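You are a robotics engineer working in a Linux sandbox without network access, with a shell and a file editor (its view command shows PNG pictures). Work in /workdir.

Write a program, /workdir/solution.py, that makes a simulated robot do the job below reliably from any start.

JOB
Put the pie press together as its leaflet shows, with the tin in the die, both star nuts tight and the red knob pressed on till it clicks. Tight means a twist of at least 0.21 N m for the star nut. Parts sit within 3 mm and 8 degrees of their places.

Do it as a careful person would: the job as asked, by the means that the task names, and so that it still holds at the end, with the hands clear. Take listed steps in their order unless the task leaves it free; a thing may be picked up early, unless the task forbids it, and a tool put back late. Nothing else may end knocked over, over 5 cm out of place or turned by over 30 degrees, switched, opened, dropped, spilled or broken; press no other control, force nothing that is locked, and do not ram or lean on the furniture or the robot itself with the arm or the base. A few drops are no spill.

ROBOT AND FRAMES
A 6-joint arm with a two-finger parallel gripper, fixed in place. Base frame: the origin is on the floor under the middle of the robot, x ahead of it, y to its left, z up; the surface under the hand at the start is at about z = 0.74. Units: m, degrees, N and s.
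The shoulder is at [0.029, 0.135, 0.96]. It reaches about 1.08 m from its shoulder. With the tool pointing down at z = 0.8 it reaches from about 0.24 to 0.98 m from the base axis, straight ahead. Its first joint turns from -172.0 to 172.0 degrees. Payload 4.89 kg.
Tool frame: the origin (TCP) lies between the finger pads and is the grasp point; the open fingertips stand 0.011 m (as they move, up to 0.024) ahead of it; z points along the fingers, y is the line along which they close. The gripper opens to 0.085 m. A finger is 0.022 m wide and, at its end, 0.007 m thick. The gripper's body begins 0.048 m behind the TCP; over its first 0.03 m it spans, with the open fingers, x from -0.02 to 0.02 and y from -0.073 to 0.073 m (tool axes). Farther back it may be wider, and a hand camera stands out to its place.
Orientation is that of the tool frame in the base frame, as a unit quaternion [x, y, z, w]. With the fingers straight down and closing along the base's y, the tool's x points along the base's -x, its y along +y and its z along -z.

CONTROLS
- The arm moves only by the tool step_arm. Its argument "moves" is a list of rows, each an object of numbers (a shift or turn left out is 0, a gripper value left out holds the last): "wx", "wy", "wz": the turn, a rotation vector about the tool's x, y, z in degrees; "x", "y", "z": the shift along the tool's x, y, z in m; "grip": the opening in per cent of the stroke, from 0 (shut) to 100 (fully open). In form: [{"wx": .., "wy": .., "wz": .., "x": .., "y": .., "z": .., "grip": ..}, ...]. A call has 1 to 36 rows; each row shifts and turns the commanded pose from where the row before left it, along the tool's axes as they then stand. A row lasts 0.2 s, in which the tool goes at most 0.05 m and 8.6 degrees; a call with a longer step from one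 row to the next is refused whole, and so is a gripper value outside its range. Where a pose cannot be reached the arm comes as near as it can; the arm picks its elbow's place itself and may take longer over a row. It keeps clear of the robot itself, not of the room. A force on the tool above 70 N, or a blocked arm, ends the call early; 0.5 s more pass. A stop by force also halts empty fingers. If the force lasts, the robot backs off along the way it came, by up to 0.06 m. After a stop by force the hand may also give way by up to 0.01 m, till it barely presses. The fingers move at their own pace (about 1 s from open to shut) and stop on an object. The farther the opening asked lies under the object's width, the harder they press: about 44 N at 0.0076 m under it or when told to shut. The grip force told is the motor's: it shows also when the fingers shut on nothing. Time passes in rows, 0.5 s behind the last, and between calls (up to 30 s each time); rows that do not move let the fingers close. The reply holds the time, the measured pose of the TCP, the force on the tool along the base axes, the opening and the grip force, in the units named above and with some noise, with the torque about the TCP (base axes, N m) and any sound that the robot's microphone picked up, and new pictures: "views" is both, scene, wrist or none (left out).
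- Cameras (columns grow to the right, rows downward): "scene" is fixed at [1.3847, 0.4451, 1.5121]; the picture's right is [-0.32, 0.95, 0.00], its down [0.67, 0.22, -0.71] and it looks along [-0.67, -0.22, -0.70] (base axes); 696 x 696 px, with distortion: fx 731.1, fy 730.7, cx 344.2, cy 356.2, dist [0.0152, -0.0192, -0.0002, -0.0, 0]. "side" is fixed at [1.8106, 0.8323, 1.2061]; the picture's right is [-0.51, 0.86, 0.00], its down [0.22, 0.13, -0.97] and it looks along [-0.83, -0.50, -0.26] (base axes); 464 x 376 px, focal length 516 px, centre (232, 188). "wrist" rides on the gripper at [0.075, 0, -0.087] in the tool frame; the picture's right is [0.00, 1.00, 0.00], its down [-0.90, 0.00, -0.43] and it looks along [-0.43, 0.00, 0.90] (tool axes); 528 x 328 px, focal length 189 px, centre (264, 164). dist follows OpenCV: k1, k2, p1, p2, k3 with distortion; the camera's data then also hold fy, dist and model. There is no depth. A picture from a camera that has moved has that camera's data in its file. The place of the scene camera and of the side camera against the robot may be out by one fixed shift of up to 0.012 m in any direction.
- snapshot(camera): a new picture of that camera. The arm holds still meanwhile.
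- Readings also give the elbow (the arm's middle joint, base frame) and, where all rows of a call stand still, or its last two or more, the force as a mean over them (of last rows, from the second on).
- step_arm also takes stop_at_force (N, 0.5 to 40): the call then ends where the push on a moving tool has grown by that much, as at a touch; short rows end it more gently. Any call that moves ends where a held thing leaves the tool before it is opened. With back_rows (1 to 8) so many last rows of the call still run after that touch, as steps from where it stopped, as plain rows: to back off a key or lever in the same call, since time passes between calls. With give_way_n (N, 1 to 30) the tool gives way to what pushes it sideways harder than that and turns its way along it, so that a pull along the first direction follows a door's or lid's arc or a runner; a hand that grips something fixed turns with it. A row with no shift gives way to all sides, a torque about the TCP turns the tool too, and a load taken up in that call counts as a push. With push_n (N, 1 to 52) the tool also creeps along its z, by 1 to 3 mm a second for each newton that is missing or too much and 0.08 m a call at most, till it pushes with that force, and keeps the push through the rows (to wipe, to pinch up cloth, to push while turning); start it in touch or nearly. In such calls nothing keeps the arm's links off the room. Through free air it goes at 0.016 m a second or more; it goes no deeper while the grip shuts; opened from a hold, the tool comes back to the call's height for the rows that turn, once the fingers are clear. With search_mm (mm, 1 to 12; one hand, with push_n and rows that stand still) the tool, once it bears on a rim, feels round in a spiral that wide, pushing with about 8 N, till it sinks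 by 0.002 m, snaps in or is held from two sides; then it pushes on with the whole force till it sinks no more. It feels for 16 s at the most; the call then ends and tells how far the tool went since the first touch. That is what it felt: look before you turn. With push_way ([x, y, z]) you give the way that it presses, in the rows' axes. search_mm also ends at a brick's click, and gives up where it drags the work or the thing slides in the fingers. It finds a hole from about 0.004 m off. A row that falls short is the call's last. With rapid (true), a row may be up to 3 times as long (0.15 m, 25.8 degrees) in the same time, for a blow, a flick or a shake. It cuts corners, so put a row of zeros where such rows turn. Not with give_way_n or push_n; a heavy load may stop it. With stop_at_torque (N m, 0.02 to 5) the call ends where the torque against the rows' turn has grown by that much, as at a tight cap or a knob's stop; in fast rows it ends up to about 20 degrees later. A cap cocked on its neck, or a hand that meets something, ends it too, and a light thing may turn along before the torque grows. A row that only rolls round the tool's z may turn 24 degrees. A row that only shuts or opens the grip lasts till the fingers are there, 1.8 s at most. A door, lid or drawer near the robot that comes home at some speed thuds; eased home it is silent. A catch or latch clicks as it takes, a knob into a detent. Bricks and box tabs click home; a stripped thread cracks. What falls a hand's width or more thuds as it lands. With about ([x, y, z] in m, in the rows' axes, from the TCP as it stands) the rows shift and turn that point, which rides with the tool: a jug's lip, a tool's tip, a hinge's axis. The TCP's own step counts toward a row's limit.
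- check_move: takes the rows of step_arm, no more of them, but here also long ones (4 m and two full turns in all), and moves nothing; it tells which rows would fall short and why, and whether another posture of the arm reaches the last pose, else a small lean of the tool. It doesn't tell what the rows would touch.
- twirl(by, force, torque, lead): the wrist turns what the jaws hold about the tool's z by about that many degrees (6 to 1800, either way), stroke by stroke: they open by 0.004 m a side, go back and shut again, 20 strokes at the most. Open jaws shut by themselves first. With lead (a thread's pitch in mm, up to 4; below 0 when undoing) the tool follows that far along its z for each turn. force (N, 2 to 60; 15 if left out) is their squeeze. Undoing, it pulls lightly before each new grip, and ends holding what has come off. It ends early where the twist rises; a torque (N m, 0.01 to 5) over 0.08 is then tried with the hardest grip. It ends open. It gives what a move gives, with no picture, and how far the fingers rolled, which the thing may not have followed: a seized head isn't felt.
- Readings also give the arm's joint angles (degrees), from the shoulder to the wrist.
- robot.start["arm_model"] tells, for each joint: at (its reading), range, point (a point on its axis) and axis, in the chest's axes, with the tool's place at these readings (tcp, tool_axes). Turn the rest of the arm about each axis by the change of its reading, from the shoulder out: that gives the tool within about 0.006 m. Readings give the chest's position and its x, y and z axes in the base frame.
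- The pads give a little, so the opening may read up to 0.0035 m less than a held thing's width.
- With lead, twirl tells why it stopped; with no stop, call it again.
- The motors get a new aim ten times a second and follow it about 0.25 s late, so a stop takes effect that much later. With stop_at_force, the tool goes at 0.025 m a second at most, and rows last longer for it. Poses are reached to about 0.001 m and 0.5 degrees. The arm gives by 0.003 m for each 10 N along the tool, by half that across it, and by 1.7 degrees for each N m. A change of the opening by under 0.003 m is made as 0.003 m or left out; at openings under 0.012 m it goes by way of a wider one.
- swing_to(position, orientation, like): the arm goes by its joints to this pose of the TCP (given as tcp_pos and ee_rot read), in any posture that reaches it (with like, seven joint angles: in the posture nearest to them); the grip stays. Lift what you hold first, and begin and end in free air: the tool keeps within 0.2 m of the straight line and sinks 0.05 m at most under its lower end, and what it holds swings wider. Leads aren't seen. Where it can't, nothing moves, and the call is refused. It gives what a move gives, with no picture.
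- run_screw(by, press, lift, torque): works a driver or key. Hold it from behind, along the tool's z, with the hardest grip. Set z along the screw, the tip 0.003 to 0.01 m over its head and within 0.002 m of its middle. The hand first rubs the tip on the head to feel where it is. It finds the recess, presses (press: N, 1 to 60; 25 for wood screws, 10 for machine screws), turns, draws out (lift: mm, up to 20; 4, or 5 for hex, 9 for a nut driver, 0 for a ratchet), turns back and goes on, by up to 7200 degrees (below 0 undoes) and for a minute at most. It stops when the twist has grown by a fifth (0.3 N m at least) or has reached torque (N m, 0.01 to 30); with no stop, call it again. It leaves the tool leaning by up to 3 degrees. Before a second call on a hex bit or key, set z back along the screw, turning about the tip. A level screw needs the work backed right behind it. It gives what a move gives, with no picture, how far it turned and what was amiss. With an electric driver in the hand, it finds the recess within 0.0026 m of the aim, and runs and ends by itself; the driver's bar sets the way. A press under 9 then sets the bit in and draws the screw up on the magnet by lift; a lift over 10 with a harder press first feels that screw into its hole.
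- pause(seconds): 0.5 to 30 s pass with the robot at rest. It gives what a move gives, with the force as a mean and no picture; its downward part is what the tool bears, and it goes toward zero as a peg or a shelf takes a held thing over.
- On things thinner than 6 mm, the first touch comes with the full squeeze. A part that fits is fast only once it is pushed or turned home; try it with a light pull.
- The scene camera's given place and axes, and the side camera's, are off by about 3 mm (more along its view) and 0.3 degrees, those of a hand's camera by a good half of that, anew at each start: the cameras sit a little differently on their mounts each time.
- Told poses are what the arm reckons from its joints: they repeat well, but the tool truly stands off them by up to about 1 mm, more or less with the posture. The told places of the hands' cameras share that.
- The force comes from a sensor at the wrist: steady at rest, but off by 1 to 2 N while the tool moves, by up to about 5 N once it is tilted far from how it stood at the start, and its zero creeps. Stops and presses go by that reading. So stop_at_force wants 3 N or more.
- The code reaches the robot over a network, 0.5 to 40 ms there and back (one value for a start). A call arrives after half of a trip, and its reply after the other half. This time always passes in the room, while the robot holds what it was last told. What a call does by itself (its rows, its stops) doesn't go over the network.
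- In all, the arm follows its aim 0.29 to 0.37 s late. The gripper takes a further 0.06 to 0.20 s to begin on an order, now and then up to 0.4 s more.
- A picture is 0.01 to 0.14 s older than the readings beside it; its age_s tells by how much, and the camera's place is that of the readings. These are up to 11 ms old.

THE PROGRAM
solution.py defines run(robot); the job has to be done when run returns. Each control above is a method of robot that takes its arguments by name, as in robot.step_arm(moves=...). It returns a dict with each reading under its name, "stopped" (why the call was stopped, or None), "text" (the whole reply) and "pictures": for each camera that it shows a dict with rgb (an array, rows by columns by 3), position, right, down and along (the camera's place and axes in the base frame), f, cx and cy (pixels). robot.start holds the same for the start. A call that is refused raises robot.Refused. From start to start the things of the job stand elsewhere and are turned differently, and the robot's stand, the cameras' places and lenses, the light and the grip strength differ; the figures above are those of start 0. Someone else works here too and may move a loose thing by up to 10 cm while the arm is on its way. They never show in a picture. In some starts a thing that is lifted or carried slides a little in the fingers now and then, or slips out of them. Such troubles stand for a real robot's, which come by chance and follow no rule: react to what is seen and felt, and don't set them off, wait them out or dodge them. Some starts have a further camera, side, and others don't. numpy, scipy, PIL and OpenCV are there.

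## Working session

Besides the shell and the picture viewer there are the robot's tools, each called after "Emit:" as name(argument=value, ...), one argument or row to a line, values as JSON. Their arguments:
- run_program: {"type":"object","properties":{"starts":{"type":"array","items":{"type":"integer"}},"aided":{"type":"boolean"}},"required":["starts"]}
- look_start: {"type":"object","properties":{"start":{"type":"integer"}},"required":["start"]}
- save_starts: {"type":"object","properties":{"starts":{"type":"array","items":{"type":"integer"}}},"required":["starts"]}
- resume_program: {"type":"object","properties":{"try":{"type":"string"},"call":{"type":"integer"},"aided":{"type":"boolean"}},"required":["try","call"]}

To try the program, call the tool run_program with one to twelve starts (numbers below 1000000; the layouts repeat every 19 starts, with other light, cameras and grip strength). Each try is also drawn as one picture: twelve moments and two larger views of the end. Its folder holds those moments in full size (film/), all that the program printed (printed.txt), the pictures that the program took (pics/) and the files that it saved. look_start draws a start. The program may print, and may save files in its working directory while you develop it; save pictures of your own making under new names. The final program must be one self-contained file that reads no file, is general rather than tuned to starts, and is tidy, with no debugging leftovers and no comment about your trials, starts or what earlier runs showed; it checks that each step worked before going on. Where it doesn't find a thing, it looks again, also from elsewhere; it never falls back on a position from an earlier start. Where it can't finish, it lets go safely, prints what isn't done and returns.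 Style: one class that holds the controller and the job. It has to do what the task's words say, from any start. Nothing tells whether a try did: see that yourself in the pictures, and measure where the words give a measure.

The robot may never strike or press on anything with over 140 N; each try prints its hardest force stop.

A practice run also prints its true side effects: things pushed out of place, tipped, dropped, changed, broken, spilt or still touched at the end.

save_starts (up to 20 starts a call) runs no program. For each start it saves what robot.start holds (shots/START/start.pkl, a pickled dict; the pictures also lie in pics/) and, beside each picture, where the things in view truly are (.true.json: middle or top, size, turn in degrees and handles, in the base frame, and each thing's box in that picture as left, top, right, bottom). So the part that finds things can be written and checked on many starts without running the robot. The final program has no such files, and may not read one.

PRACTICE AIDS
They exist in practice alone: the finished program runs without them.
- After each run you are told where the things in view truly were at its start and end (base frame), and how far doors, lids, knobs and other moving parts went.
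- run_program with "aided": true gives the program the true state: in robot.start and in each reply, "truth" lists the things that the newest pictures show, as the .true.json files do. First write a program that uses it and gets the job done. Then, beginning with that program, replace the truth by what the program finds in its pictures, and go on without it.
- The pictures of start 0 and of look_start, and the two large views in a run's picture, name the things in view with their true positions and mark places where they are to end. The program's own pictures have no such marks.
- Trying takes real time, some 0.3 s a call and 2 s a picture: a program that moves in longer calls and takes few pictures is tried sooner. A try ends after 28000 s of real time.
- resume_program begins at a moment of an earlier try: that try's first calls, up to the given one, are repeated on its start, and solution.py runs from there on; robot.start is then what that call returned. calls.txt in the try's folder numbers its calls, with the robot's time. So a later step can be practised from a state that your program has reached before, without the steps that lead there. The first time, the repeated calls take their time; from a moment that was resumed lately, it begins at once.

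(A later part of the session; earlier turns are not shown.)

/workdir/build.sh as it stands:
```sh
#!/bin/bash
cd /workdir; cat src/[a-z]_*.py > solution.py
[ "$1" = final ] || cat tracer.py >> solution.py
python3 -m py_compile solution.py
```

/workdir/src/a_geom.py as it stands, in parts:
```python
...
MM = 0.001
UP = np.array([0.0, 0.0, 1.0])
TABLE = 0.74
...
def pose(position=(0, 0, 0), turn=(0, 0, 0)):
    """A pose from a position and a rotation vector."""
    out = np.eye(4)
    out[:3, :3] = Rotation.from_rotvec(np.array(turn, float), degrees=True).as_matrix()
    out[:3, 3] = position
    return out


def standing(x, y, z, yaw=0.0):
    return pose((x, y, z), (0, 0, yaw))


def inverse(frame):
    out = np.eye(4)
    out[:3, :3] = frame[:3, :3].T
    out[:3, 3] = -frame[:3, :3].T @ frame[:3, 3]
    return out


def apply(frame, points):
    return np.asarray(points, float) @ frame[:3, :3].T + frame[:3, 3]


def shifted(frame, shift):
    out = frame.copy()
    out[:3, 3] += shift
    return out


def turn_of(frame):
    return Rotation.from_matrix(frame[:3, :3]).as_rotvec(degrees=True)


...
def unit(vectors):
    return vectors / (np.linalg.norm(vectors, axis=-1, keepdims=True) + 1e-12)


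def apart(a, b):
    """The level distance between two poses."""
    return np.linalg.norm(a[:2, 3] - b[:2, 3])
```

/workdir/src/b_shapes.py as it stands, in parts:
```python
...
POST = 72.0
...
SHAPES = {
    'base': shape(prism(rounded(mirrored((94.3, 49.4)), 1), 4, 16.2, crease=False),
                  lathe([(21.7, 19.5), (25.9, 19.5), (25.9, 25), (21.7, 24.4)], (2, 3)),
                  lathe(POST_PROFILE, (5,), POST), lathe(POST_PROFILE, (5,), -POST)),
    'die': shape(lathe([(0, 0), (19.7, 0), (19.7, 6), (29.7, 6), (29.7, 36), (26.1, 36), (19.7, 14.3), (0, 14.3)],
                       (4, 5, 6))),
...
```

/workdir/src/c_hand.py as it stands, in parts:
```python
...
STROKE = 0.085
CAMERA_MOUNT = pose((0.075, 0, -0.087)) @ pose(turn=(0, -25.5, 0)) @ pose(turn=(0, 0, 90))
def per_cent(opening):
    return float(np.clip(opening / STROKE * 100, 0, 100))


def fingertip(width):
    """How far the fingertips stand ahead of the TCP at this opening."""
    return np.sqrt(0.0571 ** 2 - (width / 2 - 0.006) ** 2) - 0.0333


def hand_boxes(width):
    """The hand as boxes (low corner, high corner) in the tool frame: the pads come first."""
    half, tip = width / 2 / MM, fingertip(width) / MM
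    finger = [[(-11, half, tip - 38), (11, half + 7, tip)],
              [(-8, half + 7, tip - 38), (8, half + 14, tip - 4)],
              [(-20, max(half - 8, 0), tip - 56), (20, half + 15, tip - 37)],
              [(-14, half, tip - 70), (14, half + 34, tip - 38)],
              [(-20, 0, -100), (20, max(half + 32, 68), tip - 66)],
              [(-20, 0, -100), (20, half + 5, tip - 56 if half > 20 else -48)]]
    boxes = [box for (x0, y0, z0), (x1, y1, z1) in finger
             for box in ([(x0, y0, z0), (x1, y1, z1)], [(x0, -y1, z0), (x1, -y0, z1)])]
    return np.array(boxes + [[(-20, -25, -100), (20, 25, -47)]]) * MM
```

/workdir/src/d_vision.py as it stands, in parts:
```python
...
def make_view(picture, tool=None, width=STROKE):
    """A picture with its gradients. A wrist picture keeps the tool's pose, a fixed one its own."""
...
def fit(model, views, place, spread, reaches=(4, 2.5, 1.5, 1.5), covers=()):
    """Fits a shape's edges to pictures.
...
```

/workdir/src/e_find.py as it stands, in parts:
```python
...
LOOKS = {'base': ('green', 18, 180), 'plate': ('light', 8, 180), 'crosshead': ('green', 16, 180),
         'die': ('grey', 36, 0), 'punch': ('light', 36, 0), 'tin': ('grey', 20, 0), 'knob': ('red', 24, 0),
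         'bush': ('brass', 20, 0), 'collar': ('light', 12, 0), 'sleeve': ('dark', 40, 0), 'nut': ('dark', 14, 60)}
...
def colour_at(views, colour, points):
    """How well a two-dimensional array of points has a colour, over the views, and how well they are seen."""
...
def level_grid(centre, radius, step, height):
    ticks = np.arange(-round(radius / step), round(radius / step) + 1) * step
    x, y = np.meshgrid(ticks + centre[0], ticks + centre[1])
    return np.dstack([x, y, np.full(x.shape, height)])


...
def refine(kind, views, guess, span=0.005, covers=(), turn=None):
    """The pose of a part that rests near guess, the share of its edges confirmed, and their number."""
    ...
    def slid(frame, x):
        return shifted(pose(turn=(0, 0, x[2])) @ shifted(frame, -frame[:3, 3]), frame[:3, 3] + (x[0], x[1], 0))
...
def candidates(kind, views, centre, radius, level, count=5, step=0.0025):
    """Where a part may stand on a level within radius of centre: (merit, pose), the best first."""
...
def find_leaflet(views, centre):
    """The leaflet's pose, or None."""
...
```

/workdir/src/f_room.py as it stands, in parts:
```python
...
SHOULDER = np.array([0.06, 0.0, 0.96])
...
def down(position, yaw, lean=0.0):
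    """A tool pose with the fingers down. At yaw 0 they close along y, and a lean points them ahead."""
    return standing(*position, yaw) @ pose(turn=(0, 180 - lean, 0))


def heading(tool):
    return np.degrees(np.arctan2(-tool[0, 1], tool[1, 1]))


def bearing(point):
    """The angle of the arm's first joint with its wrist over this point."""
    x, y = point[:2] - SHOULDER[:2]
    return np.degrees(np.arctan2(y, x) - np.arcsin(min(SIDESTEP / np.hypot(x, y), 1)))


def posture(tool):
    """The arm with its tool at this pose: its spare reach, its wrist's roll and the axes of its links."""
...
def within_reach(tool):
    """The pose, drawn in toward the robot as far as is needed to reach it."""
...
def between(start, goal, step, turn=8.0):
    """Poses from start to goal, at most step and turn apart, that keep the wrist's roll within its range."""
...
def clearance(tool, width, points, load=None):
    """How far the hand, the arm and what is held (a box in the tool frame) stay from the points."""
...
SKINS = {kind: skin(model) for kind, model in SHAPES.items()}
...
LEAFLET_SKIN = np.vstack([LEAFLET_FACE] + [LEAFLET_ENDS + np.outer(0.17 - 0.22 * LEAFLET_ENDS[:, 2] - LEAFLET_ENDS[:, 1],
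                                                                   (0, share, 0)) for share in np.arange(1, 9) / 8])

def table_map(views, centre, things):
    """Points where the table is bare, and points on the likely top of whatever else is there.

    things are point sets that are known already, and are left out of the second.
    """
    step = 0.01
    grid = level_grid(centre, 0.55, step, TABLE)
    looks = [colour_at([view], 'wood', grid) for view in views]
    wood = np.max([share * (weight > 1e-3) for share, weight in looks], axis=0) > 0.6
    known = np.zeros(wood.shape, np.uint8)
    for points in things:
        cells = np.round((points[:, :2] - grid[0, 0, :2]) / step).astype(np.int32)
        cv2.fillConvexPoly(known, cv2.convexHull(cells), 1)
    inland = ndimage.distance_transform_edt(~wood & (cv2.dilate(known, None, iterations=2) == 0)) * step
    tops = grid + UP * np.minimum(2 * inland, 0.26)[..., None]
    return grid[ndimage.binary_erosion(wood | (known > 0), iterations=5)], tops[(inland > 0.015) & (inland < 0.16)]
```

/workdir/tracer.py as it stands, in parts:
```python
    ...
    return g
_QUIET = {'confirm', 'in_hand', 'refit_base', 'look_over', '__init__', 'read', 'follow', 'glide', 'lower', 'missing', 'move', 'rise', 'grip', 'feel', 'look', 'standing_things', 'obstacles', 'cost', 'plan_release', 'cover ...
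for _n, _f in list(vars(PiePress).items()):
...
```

View /workdir/v/a.png

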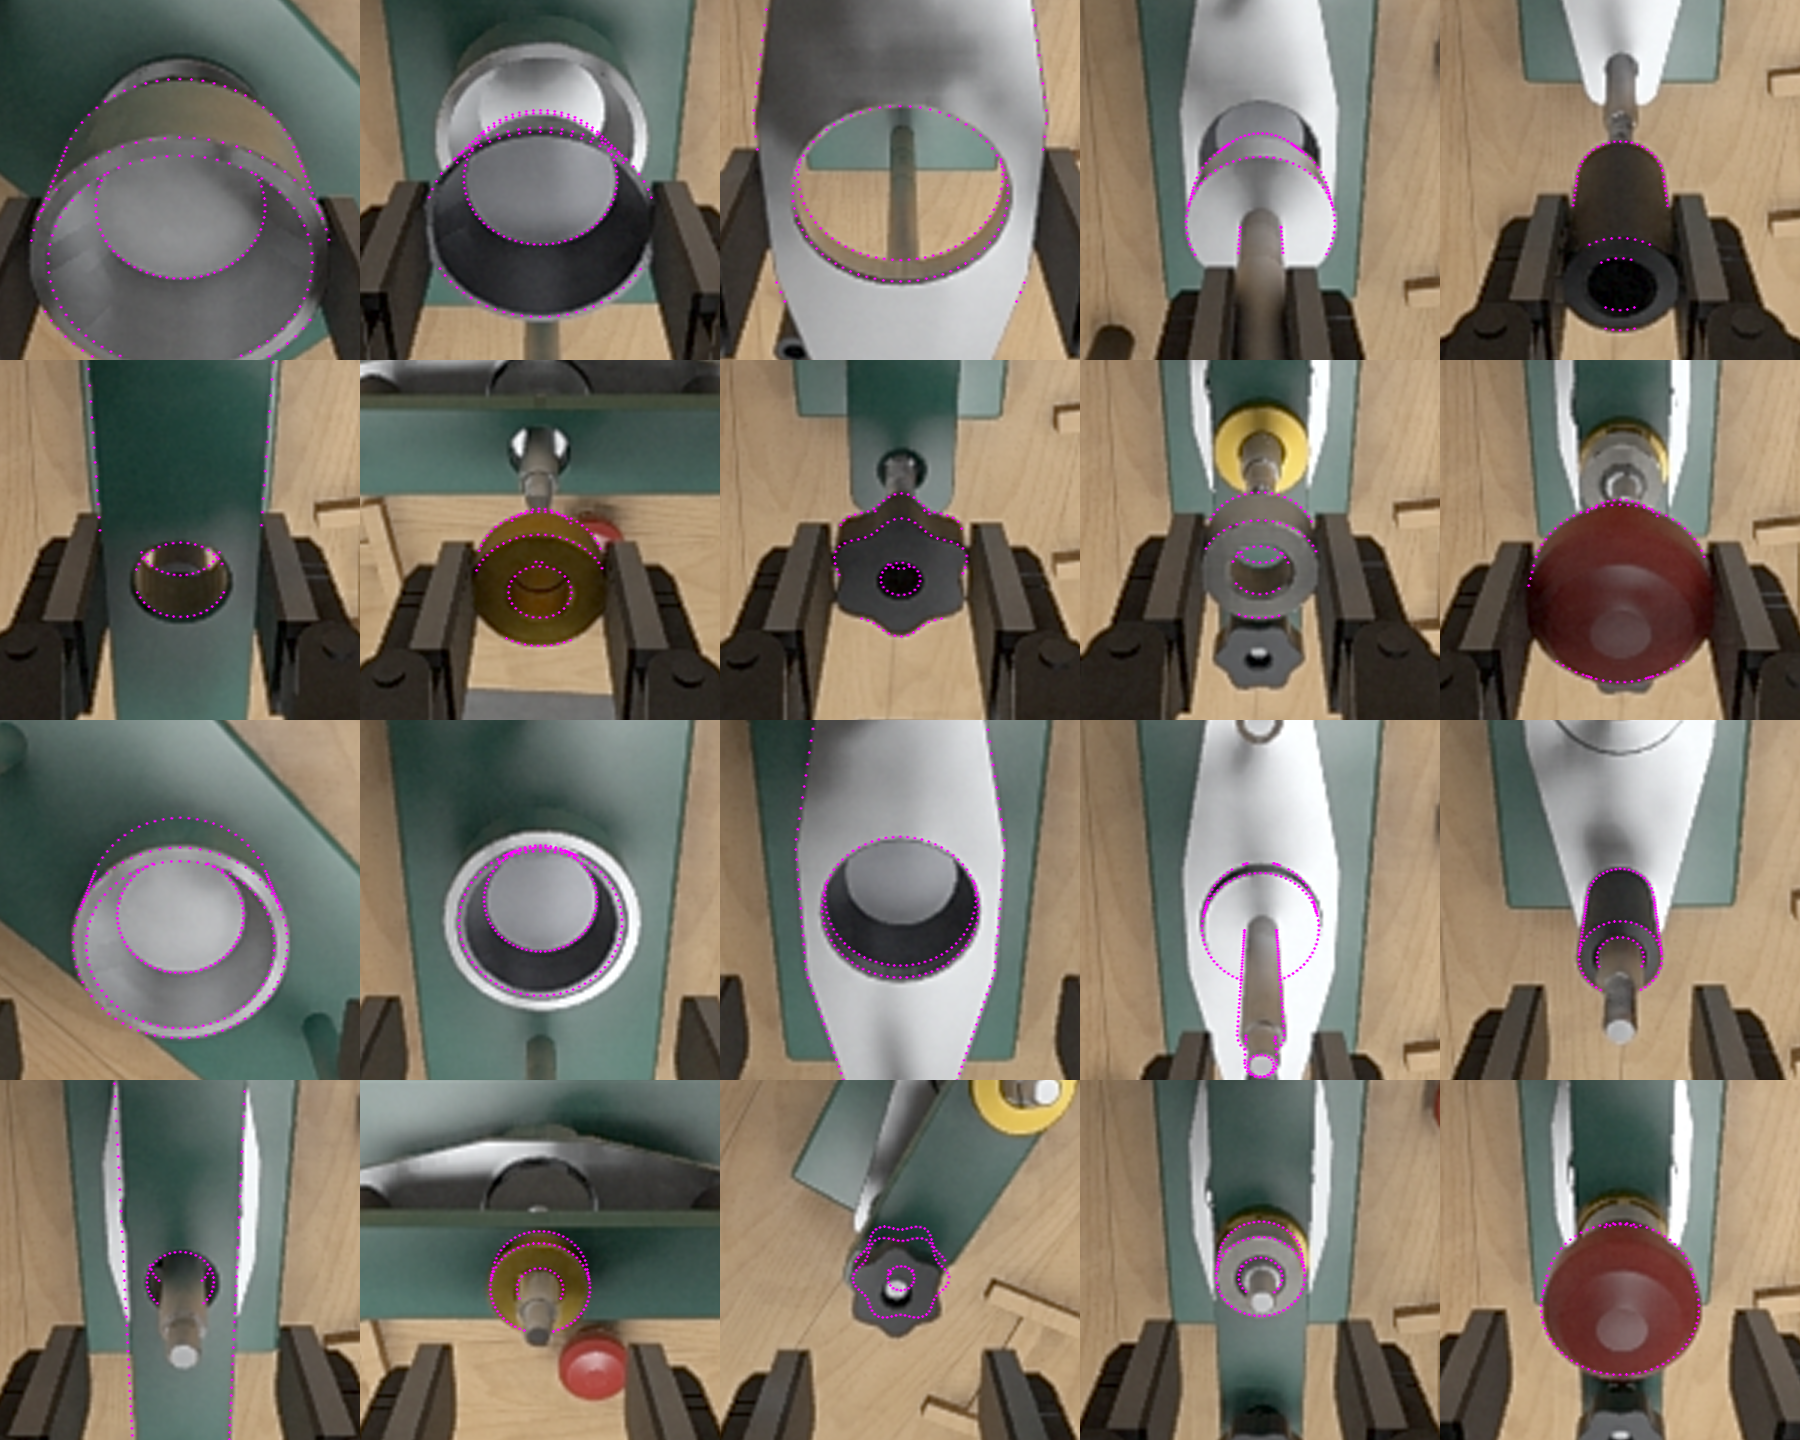

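```bash
cd /workdir && python3 - <<'E'
s=open('src/c_hand.py').read()
s=s.replace("[(-20, max(half - 8, 0), tip - 56), (20, half + 15, tip - 37)]","[(-20, half, tip - 56), (20, half + 15, tip - 37)]")
open('src/c_hand.py','w').write(s)
s=open('src/f_room.py').read()
s=s[:s.index("def table_map(")]+'''def unknown_things(views, centre, known):
    """Points on the likely top of whatever covers the table, apart from the known point sets."""
    step = 0.01
    grid = level_grid(centre, 0.55, step, TABLE)
    looks = [colour_at([view], 'wood', grid) for view in views]
    clear = (np.max([share * (weight > 1e-3) for share, weight in looks], axis=0) > 0.6).astype(np.uint8)
    for points in known:
        hull = cv2.convexHull(np.round((points[:, :2] - grid[0, 0, :2]) / step).astype(np.int32))
        cv2.polylines(cv2.fillConvexPoly(clear, hull, 1), [hull], True, 1, 4)
    inland = ndimage.distance_transform_edt(1 - clear) * step
    return (grid + UP * np.minimum(2 * inland, 0.26)[..., None])[(inland > 0.015) & (inland < 0.16)]


def overlap(a, b):
    """Whether two point sets cover the same ground."""
    return cv2.intersectConvexConvex(*(cv2.convexHull(p[:, :2].astype(np.float32) / MM) for p in (a, b)))[0] > 40


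'''
open('src/f_room.py','w').write(s)
E
cat > src/g_job.py <<'E'
# ---------------------------------------------------------------------------- the job

# In mm: the width across the fingers, how far their tips reach below the part's top, and the height of its
# underside above the table where it enters the press, where it comes to rest, and where it is home.
PARTS = {kind: Record(width=width * MM, depth=depth * MM, mouth=mouth * MM, rest=rest * MM, home=home * MM)
         for kind, width, depth, mouth, rest, home in [
             ('die', 60, 15, 25, 19, 19), ('tin', 50.5, 5, 55, 33.7, 33.7), ('plate', 58, 6.5, 140, 54.8, 54.8),
             ('punch', 12, 50, 63, 34.7, 34.7), ('sleeve', 23.3, 20, 140, 62.8, 62.8),
             ('crosshead', 32, 13, 159, 106.2, 106.2), ('bush', 29.3, 8.5, 159, 110.2, 110.2),
             ('nut', 31.5, 10, 140, 129.3, 122.2), ('collar', 25.3, 10, 159, 132.2, 132.2),
             ('knob', 39.5, 20, 159, 147.7, 146.7)]}
# The leaflet's steps: a part, and its place along the line of the posts (mm).
STEPS = [('die', 0), ('tin', 0), ('plate', 0), ('punch', 0), ('sleeve', POST), ('sleeve', -POST), ('crosshead', 0),
         ('bush', 0), ('nut', POST), ('nut', -POST), ('collar', 0), ('knob', 0)]

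HIGH = TABLE + 0.31     # at this height the hand is above everything on the table
HOVER = 0.06            # the hand looks at a part from this far above its grip
PLAY = 0.012            # how much wider than a part the fingers open
SQUEEZE = 0.006         # how much narrower than a part they are told to shut
PITCH = 0.00125         # of the posts' thread
ROLL = 162              # how far the wrist may roll to either side
TWIST = 0.36            # N m, to which the nuts are tightened


class PiePress:
    """Drives the robot through the leaflet's steps."""

    def __init__(self, robot):
        self.robot = robot
        self.mount = CAMERA_MOUNT
        self.base = self.leaflet = self.held = None
        self.loose, self.fitted = [], []
        self.unknown = np.zeros((0, 3))
        self.clicked = False
        self.read(robot.start)
        self.aim = self.tool

    # ------------------------------------------------------------------------ moving

    def read(self, reply):
        self.reading = reply
        self.tool = pose(reply['tcp_pos'], Rotation.from_quat(reply['ee_rot']).as_rotvec(degrees=True))
        self.width = reply['grip_width']
        sounds = ' '.join(line for line in reply['text'].splitlines() if line.startswith('heard'))
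        self.clicked |= 'snap' in sounds or 'click' in sounds
        return reply

    def follow(self, poses, opening=None, **options):
        """Runs through the poses from the present aim. Returns whether it got through without a stop."""
        for first in range(0, len(poses), 36):
            rows = []
            for goal in poses[first:first + 36]:
                step, self.aim = inverse(self.aim) @ goal, goal
                rows.append({key: round(float(value), 7) for key, value in zip(
                    ('x', 'y', 'z', 'wx', 'wy', 'wz'), (*step[:3, 3], *turn_of(step)))})
            if opening is not None:
                rows[0]['grip'] = per_cent(opening)
            if self.read(self.robot.step_arm(moves=rows, **options))['stopped']:
                return False
        return True

    def glide(self, poses, opening=None):
        """A move through free air, after which the aim is checked against the measured pose."""
        done = self.follow(poses, opening)
        miss = inverse(self.aim) @ self.tool
        trust = 0.3 if done and np.linalg.norm(miss[:3, 3]) < 0.002 and np.linalg.norm(turn_of(miss)) < 1 else 1
        self.aim = self.aim @ pose(miss[:3, 3] * trust, turn_of(miss) * trust)
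        return done

    def move(self, goal, step=0.02):
        return self.glide(between(self.aim, goal, step))

    def rise(self, height):
        return self.move(within_reach(shifted(self.aim, UP * height)), 0.01)

    def lower(self, level, step, force=5):
        """Sinks till the TCP is at this level. Returns whether it was stopped first."""
        if self.follow(between(self.aim, shifted(self.aim, UP * (level - self.aim[2, 3])), step), stop_at_force=force):
            return False
        self.aim = shifted(self.aim, UP * (self.tool[2, 3] - self.aim[2, 3]))
        return True

    def push(self, force, **options):
        """Bears straight down with a force, from a touch."""
        way = [float(value) for value in -self.aim[2, :3]]
        self.read(self.robot.step_arm(moves=[{}] * 5, push_n=force, push_way=way, **options))
        self.aim = shifted(self.aim, self.tool[:3, 3] - self.aim[:3, 3])

    def roll(self, angle, pace=23.0, lead=0.0, **options):
        """Turns about the tool's axis, following a lead. Returns how far it went, and whether it was stopped."""
        start, before = self.aim, posture(self.tool).roll
        shares = np.linspace(0, angle, int(abs(angle) / pace) + 2)[1:]
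        if self.follow([start @ pose((0, 0, lead * a / 360), (0, 0, a)) for a in shares], **options):
            return angle, False
        angle = before - posture(self.tool).roll
        self.aim = start @ pose((0, 0, lead * angle / 360), (0, 0, angle))
        return angle, True

    def grip(self, opening):
        self.read(self.robot.step_arm(moves=[dict(grip=per_cent(opening))]))

    def holds(self, kind):
        return abs(self.width - PARTS[kind].width) < 0.0035 and self.reading['grip_force'] > 4

    def standing_things(self, without=None):
        """The kinds and poses of the press and of the parts that are not in the hand."""
        things = [('base', self.base)] if self.base is not None else []
        things += [(part.kind, self.base @ part.pose) for part in self.fitted if part is not without]
        return things + [(part.kind, part.pose) for part in self.loose if part is not without]

    def obstacles(self, without=None):
        """Point sets on all that the hand has to keep clear of."""
        points = [apply(frame, SKINS[kind]) for kind, frame in self.standing_things(without)]
        return points + ([apply(self.leaflet, LEAFLET_SKIN)] if self.leaflet is not None else [])

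    def travel(self, goal, opening=None):
        """Goes up, across and down to a pose, no higher than it takes to clear everything."""
        points = np.vstack(self.obstacles() + [np.zeros((1, 3))])
        width, load, hang = max(self.width, opening or 0), None, 0.025
        if self.held:
            outline = apply(self.held.hold, SKINS[self.held.kind])
            load, hang = (outline.min(axis=0), outline.max(axis=0)), max(outline[:, 2].max(), hang)
        height = max(self.aim[2, 3], goal[2, 3], TABLE + hang + 0.04)
        while True:
            up, over = (within_reach(shifted(end, UP * (height - end[2, 3]))) for end in (self.aim, goal))
            if height > HIGH + hang or all(clearance(way, width, points, load) > 0.016
                                           for way in [up] + between(up, over, 0.02)):
                break
            height += 0.02
        return self.glide(between(self.aim, up, 0.025) + between(up, over, 0.035) + between(over, goal, 0.025), opening)

    # ------------------------------------------------------------------------ finding the work

    def look(self):
        self.read(self.robot.step_arm(moves=[{}], views='wrist'))
        view = make_view(self.reading['pictures']['wrist'], width=self.width)
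        view.tool = view.camera @ inverse(CAMERA_MOUNT)
        view.tool[:3, 3] = self.tool[:3, 3]
        view.camera = view.tool @ self.mount
        return view

    def look_over(self, point, turn=0, lean=0):
        """A view with the open hand at a point, or as far above it as is safe."""
        tool = within_reach(down(point, bearing(point) + turn, lean))
        points = np.vstack(self.obstacles() + [self.unknown])
        while tool[2, 3] < HIGH and clearance(tool, STROKE, points) < 0.018:
            tool = within_reach(shifted(tool, UP * 0.02))
        self.travel(tool, STROKE)
        return self.look()

    def survey(self):
        """Finds the press and the leaflet, calibrates the wrist camera on the press, and finds the parts."""
        guess = find_base([make_view(self.robot.start['pictures']['scene'])], np.array([0.3, 0.0]), 0.95)
        ahead = bearing(self.tool[:3, 3])
        spots = [guess[:3, 3]] if guess is not None else []
        spots += [SHOULDER + pose(turn=(0, 0, ahead + turn))[:3, 0] * 0.62 for turn in (10, -25, 45, -60, 80)]
        for spot in spots:
            outward = unit((spot - SHOULDER) * (1, 1, 0))
            views = [self.look_over(spot + along * outward + UP * (HIGH - spot[2])) for along in (-0.2, 0, 0.2)]
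            self.base = find_base(views, spot, 0.35)
            if self.base is not None:
                break
        else:
            raise RuntimeError('the press was not found')
        centre = self.base[:3, 3]
        self.leaflet = find_leaflet(views, centre)
        views += [self.look_over(centre + UP * 0.175, turn, lean)
                  for turn, lean in ((0, 25), (70, 0), (140, 0), (0, -22), (-70, 0), (-140, 0))]
        self.calibrate(views)
        self.take_stock(views)
        self.unknown = unknown_things(views, centre, self.obstacles())
        self.look_for_missing()

    def calibrate(self, views):
        """Fits the place of the press and the seat of the wrist camera together."""
        def place(x, view):
            return inverse(view.tool @ CAMERA_MOUNT @ pose(x[4:7], x[7:])) @ self.base @ standing(*x[:4])
        x, share, _ = fit(SHAPES['base'], views, place, [0.005, 0.005, 0.0003, 2] + [0.003] * 3 + [0.25] * 3,
                          (5, 3, 2, 1.5, 1.5))
        if share < 0.5:
            raise RuntimeError('the press could not be measured')
        self.base, self.mount = self.base @ standing(*x[:4]), CAMERA_MOUNT @ pose(x[4:7], x[7:])
        for view in views:
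            view.camera = view.tool @ self.mount

    def missing(self):
        kinds = [kind for kind, _ in STEPS]
        for part in self.loose + self.fitted + ([self.held] if self.held else []):
            kinds.remove(part.kind)
        return kinds

    def take_stock(self, views):
        """Adds to the loose parts those that are missing and show in the views, the clearest first."""
        found = [(merit, kind, frame) for kind in set(self.missing()) for merit, frame in candidates(
            kind, views, self.base[:3, 3], 0.55, self.base[2, 3] + (0.012 if kind == 'plate' else 0))]
        for merit, kind, frame in sorted(found, key=lambda item: -item[0]):
            if merit > 0.42 and kind in self.missing() and not any(
                    overlap(apply(frame, SKINS[kind]), points) for points in self.obstacles()):
                self.loose.append(Record(kind=kind, pose=frame))

    def look_for_missing(self, near=None):
        """Looks round a point, then all round the press, till no part is missing."""
        centre = self.base[:3, 3]
        looks = [] if near is None else [(near * (1, 1, 0) + UP * (TABLE + 0.18), turn, 0) for turn in (0, 70, -70)]
        for turn in (0, 50, -50, 110, -110, 180):
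            way = pose(turn=(0, 0, bearing(centre) + turn))[:3, 0]
            looks.append((centre + 0.25 * way + UP * 0.2, 0, 20 if abs(turn) < 60 else 0))
        views = []
        for look in looks:
            if self.missing():
                views.append(self.look_over(*look))
                self.take_stock(views)

    # ------------------------------------------------------------------------ planning

    def cost(self, tool, width, points):
        """How unwelcome a pose and the straight way up from it are; infinite where they can't be had."""
        arm = posture(tool)
        spare = min(arm.spare, posture(shifted(tool, UP * HOVER)).spare)
        if spare < 0.008 or abs(arm.roll) > ROLL:
            return np.inf
        gap = min(clearance(shifted(tool, UP * height), width, points) for height in (0, 0.02, HOVER))
        if gap < 0.001:
            return np.inf
        return (40 * max(1 - gap / 0.016, 0) ** 2 + 6 * max(1 - spare / 0.025, 0) + abs(arm.roll) / 90
                + 4 * (1 - max(clearance(tool, width, self.unknown), 0) / 0.03))

    def plan_release(self, kind, hold, place):
        """The cost of the best way to bring a held part to its place, and its pose on the press for that."""
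        points = np.vstack(self.obstacles())
        frames = [place @ pose(turn=(0, 0, yaw)) for yaw in range(0, 360, 180 if LOOKS[kind][2] == 180 else 15)]
        above = UP * (0.015 if kind == 'tin' else 0)
        costs = [self.cost(shifted(self.base @ frame, above) @ inverse(hold), PARTS[kind].width + PLAY, points)
                 for frame in frames]
        return min(costs), frames[int(np.argmin(costs))]

    def plan_grasp(self, part, place):
        """The best hold on a part: its pose in the tool frame."""
        facts, top = PARTS[part.kind], SHAPES[part.kind].height
        points, long = np.vstack(self.obstacles(part)), LOOKS[part.kind][2] == 180
        best, chosen = np.inf, None
        for lean in (0, 5, -5, 10, -10, 15, -15, 20, 25, 30, 35, 40):
            depth = min(facts.depth, top - 0.0015 - 0.011 * np.sin(np.radians(abs(lean))))
            for aside in (0, 0.009, -0.009, 0.018, -0.018) if long else (0,):
                tool = down((aside, 0, top - depth), 0, lean) @ pose((0, 0, -fingertip(facts.width)))
                cost = (1 + long) * (abs(lean) / 3 + (lean != 0)) + abs(aside) * 500
                if cost < best:
                    cost += self.plan_release(part.kind, inverse(tool), place)[0]
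                for yaw in range(0, 360, 180 if long else 15) if cost < best else ():
                    turned = pose(turn=(0, 0, yaw)) @ tool
                    total = cost + self.cost(part.pose @ turned, facts.width + PLAY, points)
                    if total < best:
                        best, chosen = total, inverse(turned)
        if chosen is None:
            raise RuntimeError(f'the {part.kind} is out of reach')
        return chosen

    # ------------------------------------------------------------------------ picking

    def covers(self, without=None):
        """The shapes near the hand that may hide something."""
        return [(SHAPES[kind], frame) for kind, frame in self.standing_things(without) if apart(frame, self.tool) < 0.2]

    def confirm(self, part, view):
        """Whether a loose part is where it was; if so, its pose is measured anew."""
        frame, share, count = refine(part.kind, [view], part.pose, 0.004, self.covers(part))
        if share > 0.42 and count > 15:
            part.pose = frame
        return share > 0.42 and count > 15

    def pick(self, part, place):
        """Takes a loose part up. Returns whether it is in the hand; if not, it counts as missing."""
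        facts, hold = PARTS[part.kind], self.plan_grasp(part, place)
        there = (self.travel(shifted(part.pose @ inverse(hold), UP * HOVER), facts.width + PLAY)
                 and self.confirm(part, self.look()))
        if there:
            goal = part.pose @ inverse(hold)
            self.move(shifted(goal, UP * (HOVER - 0.008)))
            if not self.lower(goal[2, 3], 0.004) and self.confirm(part, self.look()):
                self.grip(facts.width - SQUEEZE)
                view = self.look()
                if self.holds(part.kind) and self.confirm(part, view):
                    part.hold, part.first_view, self.held = inverse(view.tool) @ part.pose, view, part
                else:
                    self.grip(facts.width + PLAY)
            self.rise(goal[2, 3] + HOVER - self.aim[2, 3])
        self.loose = [other for other in self.loose if other is not part]
        return self.still_held()

    def still_held(self):
        if self.held and not self.holds(self.held.kind):
            self.held = None
        return self.held is not None

    def follow_slide(self):
        """Looks at the held part and notes where it now sits. Returns how far its underside has slid."""
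        part, view = self.held, self.look()

        def place(x, _):
            return inverse(self.mount) @ pose(x[:3], (0, x[3], 0)) @ part.hold
        for some in (part.first_view, view):
            fit(SHAPES[part.kind], [some], place, (0.003, 0.0005, 0.003, 4), (4, 2.5, 1.5, 1.5))
        return 0.0

    def let_go(self):
        self.grip(PARTS[self.held.kind].width + PLAY)
        self.held = None

    def put_back(self):
        """Sets the held part down where it was taken from."""
        part = self.held
        goal = part.pose @ inverse(part.hold)
        self.travel(shifted(goal, UP * 0.02))
        self.lower(goal[2, 3] - 0.008, 0.0015)
        self.let_go()
        self.loose.append(part)
        self.rise(HOVER)

    # ------------------------------------------------------------------------ fitting

    def insert(self, place):
        """Brings the held part to its place on the press. Returns whether it rests there."""
        part, facts = self.held, PARTS[self.held.kind]
        frame = self.plan_release(part.kind, part.hold, place)[1]
        above = UP * (facts.mouth - facts.rest)
        self.travel(shifted(self.base @ frame @ inverse(part.hold), above + UP * 0.02))
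        if not self.still_held():
            return False
        self.follow_slide()
        goal = self.base @ frame @ inverse(part.hold)
        self.move(shifted(goal, above + UP * 0.004), 0.004)
        tips = apply(goal, [(x, 0, fingertip(facts.width)) for x in (-0.011, 0.011)])[:, 2].min()
        end = goal[2, 3] + (self.base[2, 3] + facts.mouth - tips if part.kind == 'tin' else 0)
        for _ in range(4):
            self.lower(end - 0.005, 0.0015)
            if not self.still_held() or self.tool[2, 3] < end + 0.0025:
                break
            self.push(8, search_mm=3.5)
        if self.still_held():
            self.follow_slide()
            if self.tool[2, 3] < end + 0.0025:
                part.pose = shifted(frame, (inverse(self.base) @ self.tool @ part.hold - frame)[:3, 3] * (1, 1, 0))
                self.let_go()
                self.fitted.append(part)
        self.rise(goal[2, 3] + max(above[2] + 0.02, HOVER) - self.aim[2, 3] if self.held else 0.05)
        return any(other is part for other in self.fitted)

    def fit_part(self, kind, along):
        place = standing(along * MM, 0, PARTS[kind].rest)
        for _ in range(6):
            part = next((part for part in self.loose if part.kind == kind), None)
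            if part is None:
                raise RuntimeError(f'the {kind} was not found')
            if self.pick(part, place) and self.insert(place):
                return part
            if self.held:
                self.put_back()
            else:
                self.look_for_missing(self.tool[:3, 3])
        raise RuntimeError(f'the {kind} would not go into its place')

    def height_off(self, part):
        """How far above its expected pose a fitted part shows, or None where it doesn't show."""
        view, frame = self.look(), self.base @ part.pose
        covers = self.covers(part)
        trials = []
        for yaw in range(0, 60, 10) if part.kind == 'nut' else (0,):
            def place(x, _, yaw=yaw):
                return inverse(view.camera) @ frame @ standing(x[1], x[2], x[0], yaw + x[3])
            x, share, count = fit(SHAPES[part.kind], [view], place, (0.003, 0.0002, 0.0002, 3), covers=covers)
            trials.append((share, x[0]))
        share, height = max(trials)
        return height if share > 0.4 else None

    # ------------------------------------------------------------------------ nuts and knob

    def take_nut(self, nut):
        """Brings the open hand round a nut on its post, with the wrist wound back."""
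        facts = PARTS['nut']
        tips = (self.base @ nut.pose)[:3, 3] + UP * (SHAPES['nut'].height - facts.depth)
        goal = down(tips + UP * fingertip(facts.width), bearing(tips) + ROLL)
        self.travel(shifted(goal, UP * 0.04), facts.width + PLAY)
        self.move(shifted(goal, UP * 0.025))
        if self.lower(goal[2, 3], 0.004):
            raise RuntimeError('the hand does not fit round a nut')

    def screw(self, nut, most, pace, twist, squeeze):
        """Turns a nut down stroke by stroke till it resists with a twist. Returns its turn, and whether it did."""
        self.take_nut(nut)
        turned, resists = 0.0, False
        while turned < most and not resists:
            self.roll(posture(self.aim).roll - ROLL)
            self.grip(PARTS['nut'].width - squeeze)
            if not self.holds('nut'):
                raise RuntimeError('a nut is not on its post')
            while turned < most and not resists and (room := posture(self.aim).roll + ROLL) > 1:
                angle, resists = self.roll(min(most - turned + 0.1, room, 35 * pace), pace, PITCH,
                                           stop_at_torque=max(twist - abs(self.reading['moment'][2]), 0.05))
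                turned += angle
            self.grip(PARTS['nut'].width + 0.009)
        nut.pose = shifted(nut.pose, -UP * PITCH * turned / 360)
        self.rise(0.04)
        return turned, resists

    def tighten_nuts(self):
        """Runs both nuts down to the crosshead, then tightens them by turns till neither gives any more."""
        nuts, facts = [part for part in self.fitted if part.kind == 'nut'], PARTS['nut']
        for nut in nuts[::-1]:
            self.screw(nut, (facts.rest - facts.home - 0.0004) / PITCH * 360, 23, 0.15, 0.004)
            self.height_off(nut)
        for count in range(6):
            turned, tight = self.screw(nuts[count % 2], 1000, 4, TWIST, 0.009)
            self.height_off(nuts[count % 2])
            if count and tight and turned < 20:
                return
        raise RuntimeError('the nuts do not stay tight')

    def press_knob(self, knob):
        """Presses the knob with the shut fingertips, harder each time, till it clicks."""
        top = (self.base @ knob.pose)[:3, 3] + UP * (SHAPES['knob'].height + fingertip(0))
        goal = down(top, heading(self.aim))
        self.grip(0)
        self.travel(shifted(goal, UP * 0.02))
        self.move(shifted(goal, UP * 0.008))
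        self.lower(goal[2, 3] - 0.006, 0.001)
        for force in (20, 35, 45, 52, 52):
            if not self.clicked:
                self.push(force)
        self.rise(0.06)
        if not self.clicked:
            raise RuntimeError('the knob did not click')

    # ------------------------------------------------------------------------ the whole job

    def run(self):
        self.survey()
        for kind, along in STEPS:
            self.clicked = False
            part = self.fit_part(kind, along)
            self.height_off(part)
            if kind == 'nut' and along < 0:
                self.tighten_nuts()
            elif kind == 'knob':
                self.press_knob(part)
        self.rise(0.06)


def run(robot):
    PiePress(robot).run()
E
cat >> src/e_find.py <<'E'
def find_base(views, centre, radius):
    found = candidates('base', views, centre, radius, TABLE, 5, 0.005)
    return found[0][1] if found and found[0][0] > 0.4 else None


E
sed -i "s/_QUIET = {/_QUIET = {'holds', 'still_held', 'roll', 'let_go', 'push', 'follow_slide', /" tracer.py; ./build.sh
```

```text
(no output)
```

Emit:
run_program(
  starts=[0,2,3],
  aided=true,
)

```text
start 0: the program ran to its end; ended at 673 s after 321 calls; force stops 0; side effects: none; picture: runs/012_start0/film.png
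truly, at the start (base frame, m): pie press base middle [0.721, 0.183, 0.81], turned 180.0 degrees; bottom die middle [0.892, 0.14, 0.758], turned 63.0 degrees; party pie tin middle [1.021, 0.079, 0.751], turned -23.0 degrees; crimping plate middle [0.933, 0.305, 0.756], turned 169.0 degrees; top punch middle [0.651, 0.037, 0.802], turned -112.0 degrees; crosshead middle [0.646, 0.37, 0.748], turned -177.0 degrees; guide bush middle [0.508, 0.004, 0.751], turned 119.0 degrees; stop collar middle [0.581, 0.269, 0.746], turned -45.0 degrees; spacer sleeve middle [0.93, 0.057, 0.761], turned 63.0 degrees; spacer sleeve middle [0.959, 0.219, 0.761], turned -143.0 degrees; star nut middle [0.797, 0.293, 0.748], turned 10.0 degrees; star nut middle [0.514, 0.214, 0.748], turned 7.0 degrees; palm knob middle [0.787, 0.029, 0.757], turned -135.0 degrees
truly, at the end (base frame, m): pie press base middle [0.721, 0.183, 0.81], turned 180.0 degrees; bottom die middle [0.721, 0.184, 0.777], turned 2.0 degrees; party pie tin middle [0.721, 0.183, 0.784], turned -8.0 degrees; crimping plate middle [0.721, 0.183, 0.799], turned 180.0 degrees; top punch middle [0.721, 0.184, 0.837], turned -98.0 degrees; crosshead middle [0.721, 0.184, 0.854], turned 180.0 degrees; guide bush middle [0.721, 0.183, 0.861], turned 133.0 degrees; stop collar middle [0.721, 0.183, 0.878], turned -77.0 degrees; spacer sleeve middle [0.792, 0.183, 0.824], turned 64.0 degrees; spacer sleeve middle [0.649, 0.184, 0.825], turned -144.0 degrees; star nut middle [0.649, 0.184, 0.87], turned 125.0 degrees; star nut middle [0.793, 0.183, 0.869], turned 121.0 degrees; palm knob middle [0.722, 0.184, 0.904], turned -120.0 degrees; pie press leaflet middle [0.773, -0.127, 0.873], turned 179.0 degrees; plate rest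 middle [0.933, 0.305, 0.746], turned 169.0 degrees
truly, parts that move: white pastry box lid flap turns from 90 (shut) to 0 (open) degrees: 0 at the start, 0 to 0 on the way, 0 at the end; white pastry box lid turns from 90 (shut) to 0 (open) degrees: 0 at the start, 0 to 0 on the way, 0 at the end; white pastry box left lid wing turns from 90 (shut) to 0 (open) degrees: 0 at the start, 0 to 0 on the way, 0 at the end; white pastry box right lid wing turns from 90 (shut) to 0 (open) degrees: 0 at the start, 0 to 0 on the way, 0 at the end

start 2: the program ran to its end; ended at 719 s after 337 calls; force stops 0; side effects: none; picture: runs/012_start2/film.png
truly, at the start (base frame, m): pie press base middle [0.653, 0.114, 0.81], turned 180.0 degrees; bottom die middle [0.737, -0.032, 0.758], turned 15.0 degrees; party pie tin middle [0.846, 0.002, 0.751], turned -140.0 degrees; crimping plate middle [0.863, 0.196, 0.756], turned 170.0 degrees; top punch middle [0.624, -0.021, 0.802], turned -107.0 degrees; crosshead middle [0.495, 0.312, 0.748], turned -178.0 degrees; guide bush middle [0.687, 0.231, 0.751], turned -96.0 degrees; stop collar middle [0.532, -0.069, 0.746], turned -51.0 degrees; spacer sleeve middle [0.832, 0.111, 0.761], turned -140.0 degrees; spacer sleeve middle [0.928, 0.114, 0.761], turned -154.0 degrees; star nut middle [0.481, 0.008, 0.748], turned -56.0 degrees; star nut middle [0.454, 0.156, 0.748], turned 51.0 degrees; palm knob middle [0.588, 0.233, 0.757], turned 102.0 degrees
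truly, at the end (base frame, m): pie press base middle [0.653, 0.114, 0.81], turned 180.0 degrees; bottom die middle [0.653, 0.114, 0.777], turned 11.0 degrees; party pie tin middle [0.653, 0.113, 0.784], turned -123.0 degrees; crimping plate middle [0.653, 0.114, 0.799], turned 180.0 degrees; top punch middle [0.654, 0.114, 0.837], turned -93.0 degrees; crosshead middle [0.653, 0.115, 0.854], turned 180.0 degrees; guide bush middle [0.654, 0.114, 0.861], turned -108.0 degrees; stop collar middle [0.654, 0.114, 0.878], turned -6.0 degrees; spacer sleeve middle [0.581, 0.115, 0.825], turned -109.0 degrees; spacer sleeve middle [0.725, 0.114, 0.824], turned -155.0 degrees; star nut middle [0.725, 0.114, 0.87], turned -148.0 degrees; star nut middle [0.581, 0.115, 0.87], turned -103.0 degrees; palm knob middle [0.654, 0.114, 0.904], turned 87.0 degrees; plate rest middle [0.863, 0.196, 0.746], turned 170.0 degrees; pie press leaflet middle [0.629, -0.207, 0.873], turned -178.0 degrees
truly, parts that move: white pastry box lid flap turns from 90 (shut) to 0 (open) degrees: 0 at the start, 0 to 0 on the way, 0 at the end; white pastry box lid turns from 90 (shut) to 0 (open) degrees: 0 at the start, 0 to 0 on the way, 0 at the end; white pastry box left lid wing turns from 90 (shut) to 0 (open) degrees: 0 at the start, 0 to 0 on the way, 0 at the end; white pastry box right lid wing turns from 90 (shut) to 0 (open) degrees: 0 at the start, 0 to 0 on the way, 0 at the end

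start 3: the program ran to its end; ended at 715 s after 317 calls; force stops 0; side effects: none; picture: runs/012_start3/film.png
truly, at the start (base frame, m): pie press base middle [0.696, 0.067, 0.81], turned -13.0 degrees; bottom die middle [0.906, 0.098, 0.758], turned 95.0 degrees; party pie tin middle [0.944, 0.184, 0.751], turned -45.0 degrees; crimping plate middle [0.807, 0.338, 0.756], turned -168.0 degrees; top punch middle [0.457, -0.065, 0.802], turned -74.0 degrees; crosshead middle [0.576, 0.314, 0.748], turned -169.0 degrees; guide bush middle [0.449, 0.369, 0.751], turned -10.0 degrees; stop collar middle [0.454, 0.259, 0.746], turned 115.0 degrees; spacer sleeve middle [0.859, 0.209, 0.761], turned 140.0 degrees; spacer sleeve middle [0.978, 0.059, 0.761], turned -62.0 degrees; star nut middle [0.525, 0.094, 0.748], turned 64.0 degrees; star nut middle [0.648, 0.21, 0.748], turned -133.0 degrees; palm knob middle [0.537, 0.183, 0.757], turned -163.0 degrees; plate rest middle [0.807, 0.338, 0.746], turned -168.0 degrees
truly, at the end (base frame, m): pie press base middle [0.696, 0.067, 0.81], turned -13.0 degrees; bottom die middle [0.696, 0.068, 0.777], turned 36.0 degrees; party pie tin middle [0.696, 0.067, 0.784], turned -58.0 degrees; crimping plate middle [0.696, 0.067, 0.799], turned 167.0 degrees; top punch middle [0.696, 0.067, 0.837], turned -57.0 degrees; crosshead middle [0.696, 0.067, 0.854], turned 167.0 degrees; guide bush middle [0.696, 0.067, 0.861], turned 22.0 degrees; stop collar middle [0.696, 0.067, 0.878], turned -77.0 degrees; spacer sleeve middle [0.625, 0.083, 0.824], turned 143.0 degrees; spacer sleeve middle [0.766, 0.05, 0.825], turned -76.0 degrees; star nut middle [0.626, 0.083, 0.869], turned -157.0 degrees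; star nut middle [0.766, 0.051, 0.87], turned -30.0 degrees; palm knob middle [0.696, 0.067, 0.904], turned -177.0 degrees; pie press leaflet middle [0.739, -0.141, 0.873], turned 178.0 degrees; plate rest middle [0.807, 0.338, 0.746], turned -168.0 degrees
truly, parts that move: white pastry box lid flap turns from 90 (shut) to 0 (open) degrees: 0 at the start, 0 to 0 on the way, 0 at the end; white pastry box left lid wing turns from 90 (shut) to 0 (open) degrees: 0 at the start, 0 to 0 on the way, 0 at the end; white pastry box lid turns from 90 (shut) to 0 (open) degrees: 0 at the start, 0 to 0 on the way, 0 at the end; white pastry box right lid wing turns from 90 (shut) to 0 (open) degrees: 0 at the start, 0 to 0 on the way, 0 at the end
```

```bash
cd /workdir; for d in $(ls -d runs/012*); do tail -n 4 $d/log.txt | cut -c1-200; done
```

```text
 #319 t670 st5,ush_n=35,h_way=(0.000599 -0.000601 1) <721.5 183.7 944.6 h-0.2 l0.4> F(-3.0 -0.2 31.5) M(0.18 0.21 0.00) w0.0 g34 heard: snap
 #320 t671 st6 <721.1 183.3 987.0 h-0.2 l0.3> F(-0.1 -0.5 -0.7) M(0.09 -0.02 -0.01) w0.0 g34 
#321 t673 st7 <720.7 183.5 1047.8 h-0.2 l0.3> F(-0.2 0.1 0.4) M(-0.02 -0.03 -0.02) w0.0 g35 
END real 1202 s
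 #335 t715 st5,ush_n=35,h_way=(0.001201 0.0005988 1) <654.1 115.0 945.6 h-0.1 l0.6> F(-0.8 0.4 31.4) M(0.06 0.29 -0.01) w0.0 g37 heard: snap
 #336 t717 st7 <653.2 115.0 990.2 h-0.1 l0.3> F(0.3 -0.2 0.1) M(0.05 0.06 -0.05) w0.0 g34 
#337 t719 st6 <653.1 114.3 1049.9 h-0.1 l0.4> F(0.5 -1.3 -0.8) M(0.17 0.09 -0.03) w0.0 g34 
END real 1217 s
 #315 t711 st5,ush_n=35,h_way=(-0.001789 0.000206 1) <696.1 66.4 945.0 h-13.1 l0.3> F(-2.0 -0.1 31.4) M(0.16 0.17 0.01) w0.0 g42 heard: snap
 #316 t713 st6 <695.5 66.9 988.0 h-13.1 l0.3> F(0.3 -0.5 -0.8) M(0.08 0.03 -0.03) w0.0 g41 
#317 t715 st7 <695.8 66.9 1048.5 h-13.1 l0.3> F(0.9 -0.7 -0.3) M(0.10 0.12 -0.03) w0.0 g40 
END real 1270 s
```

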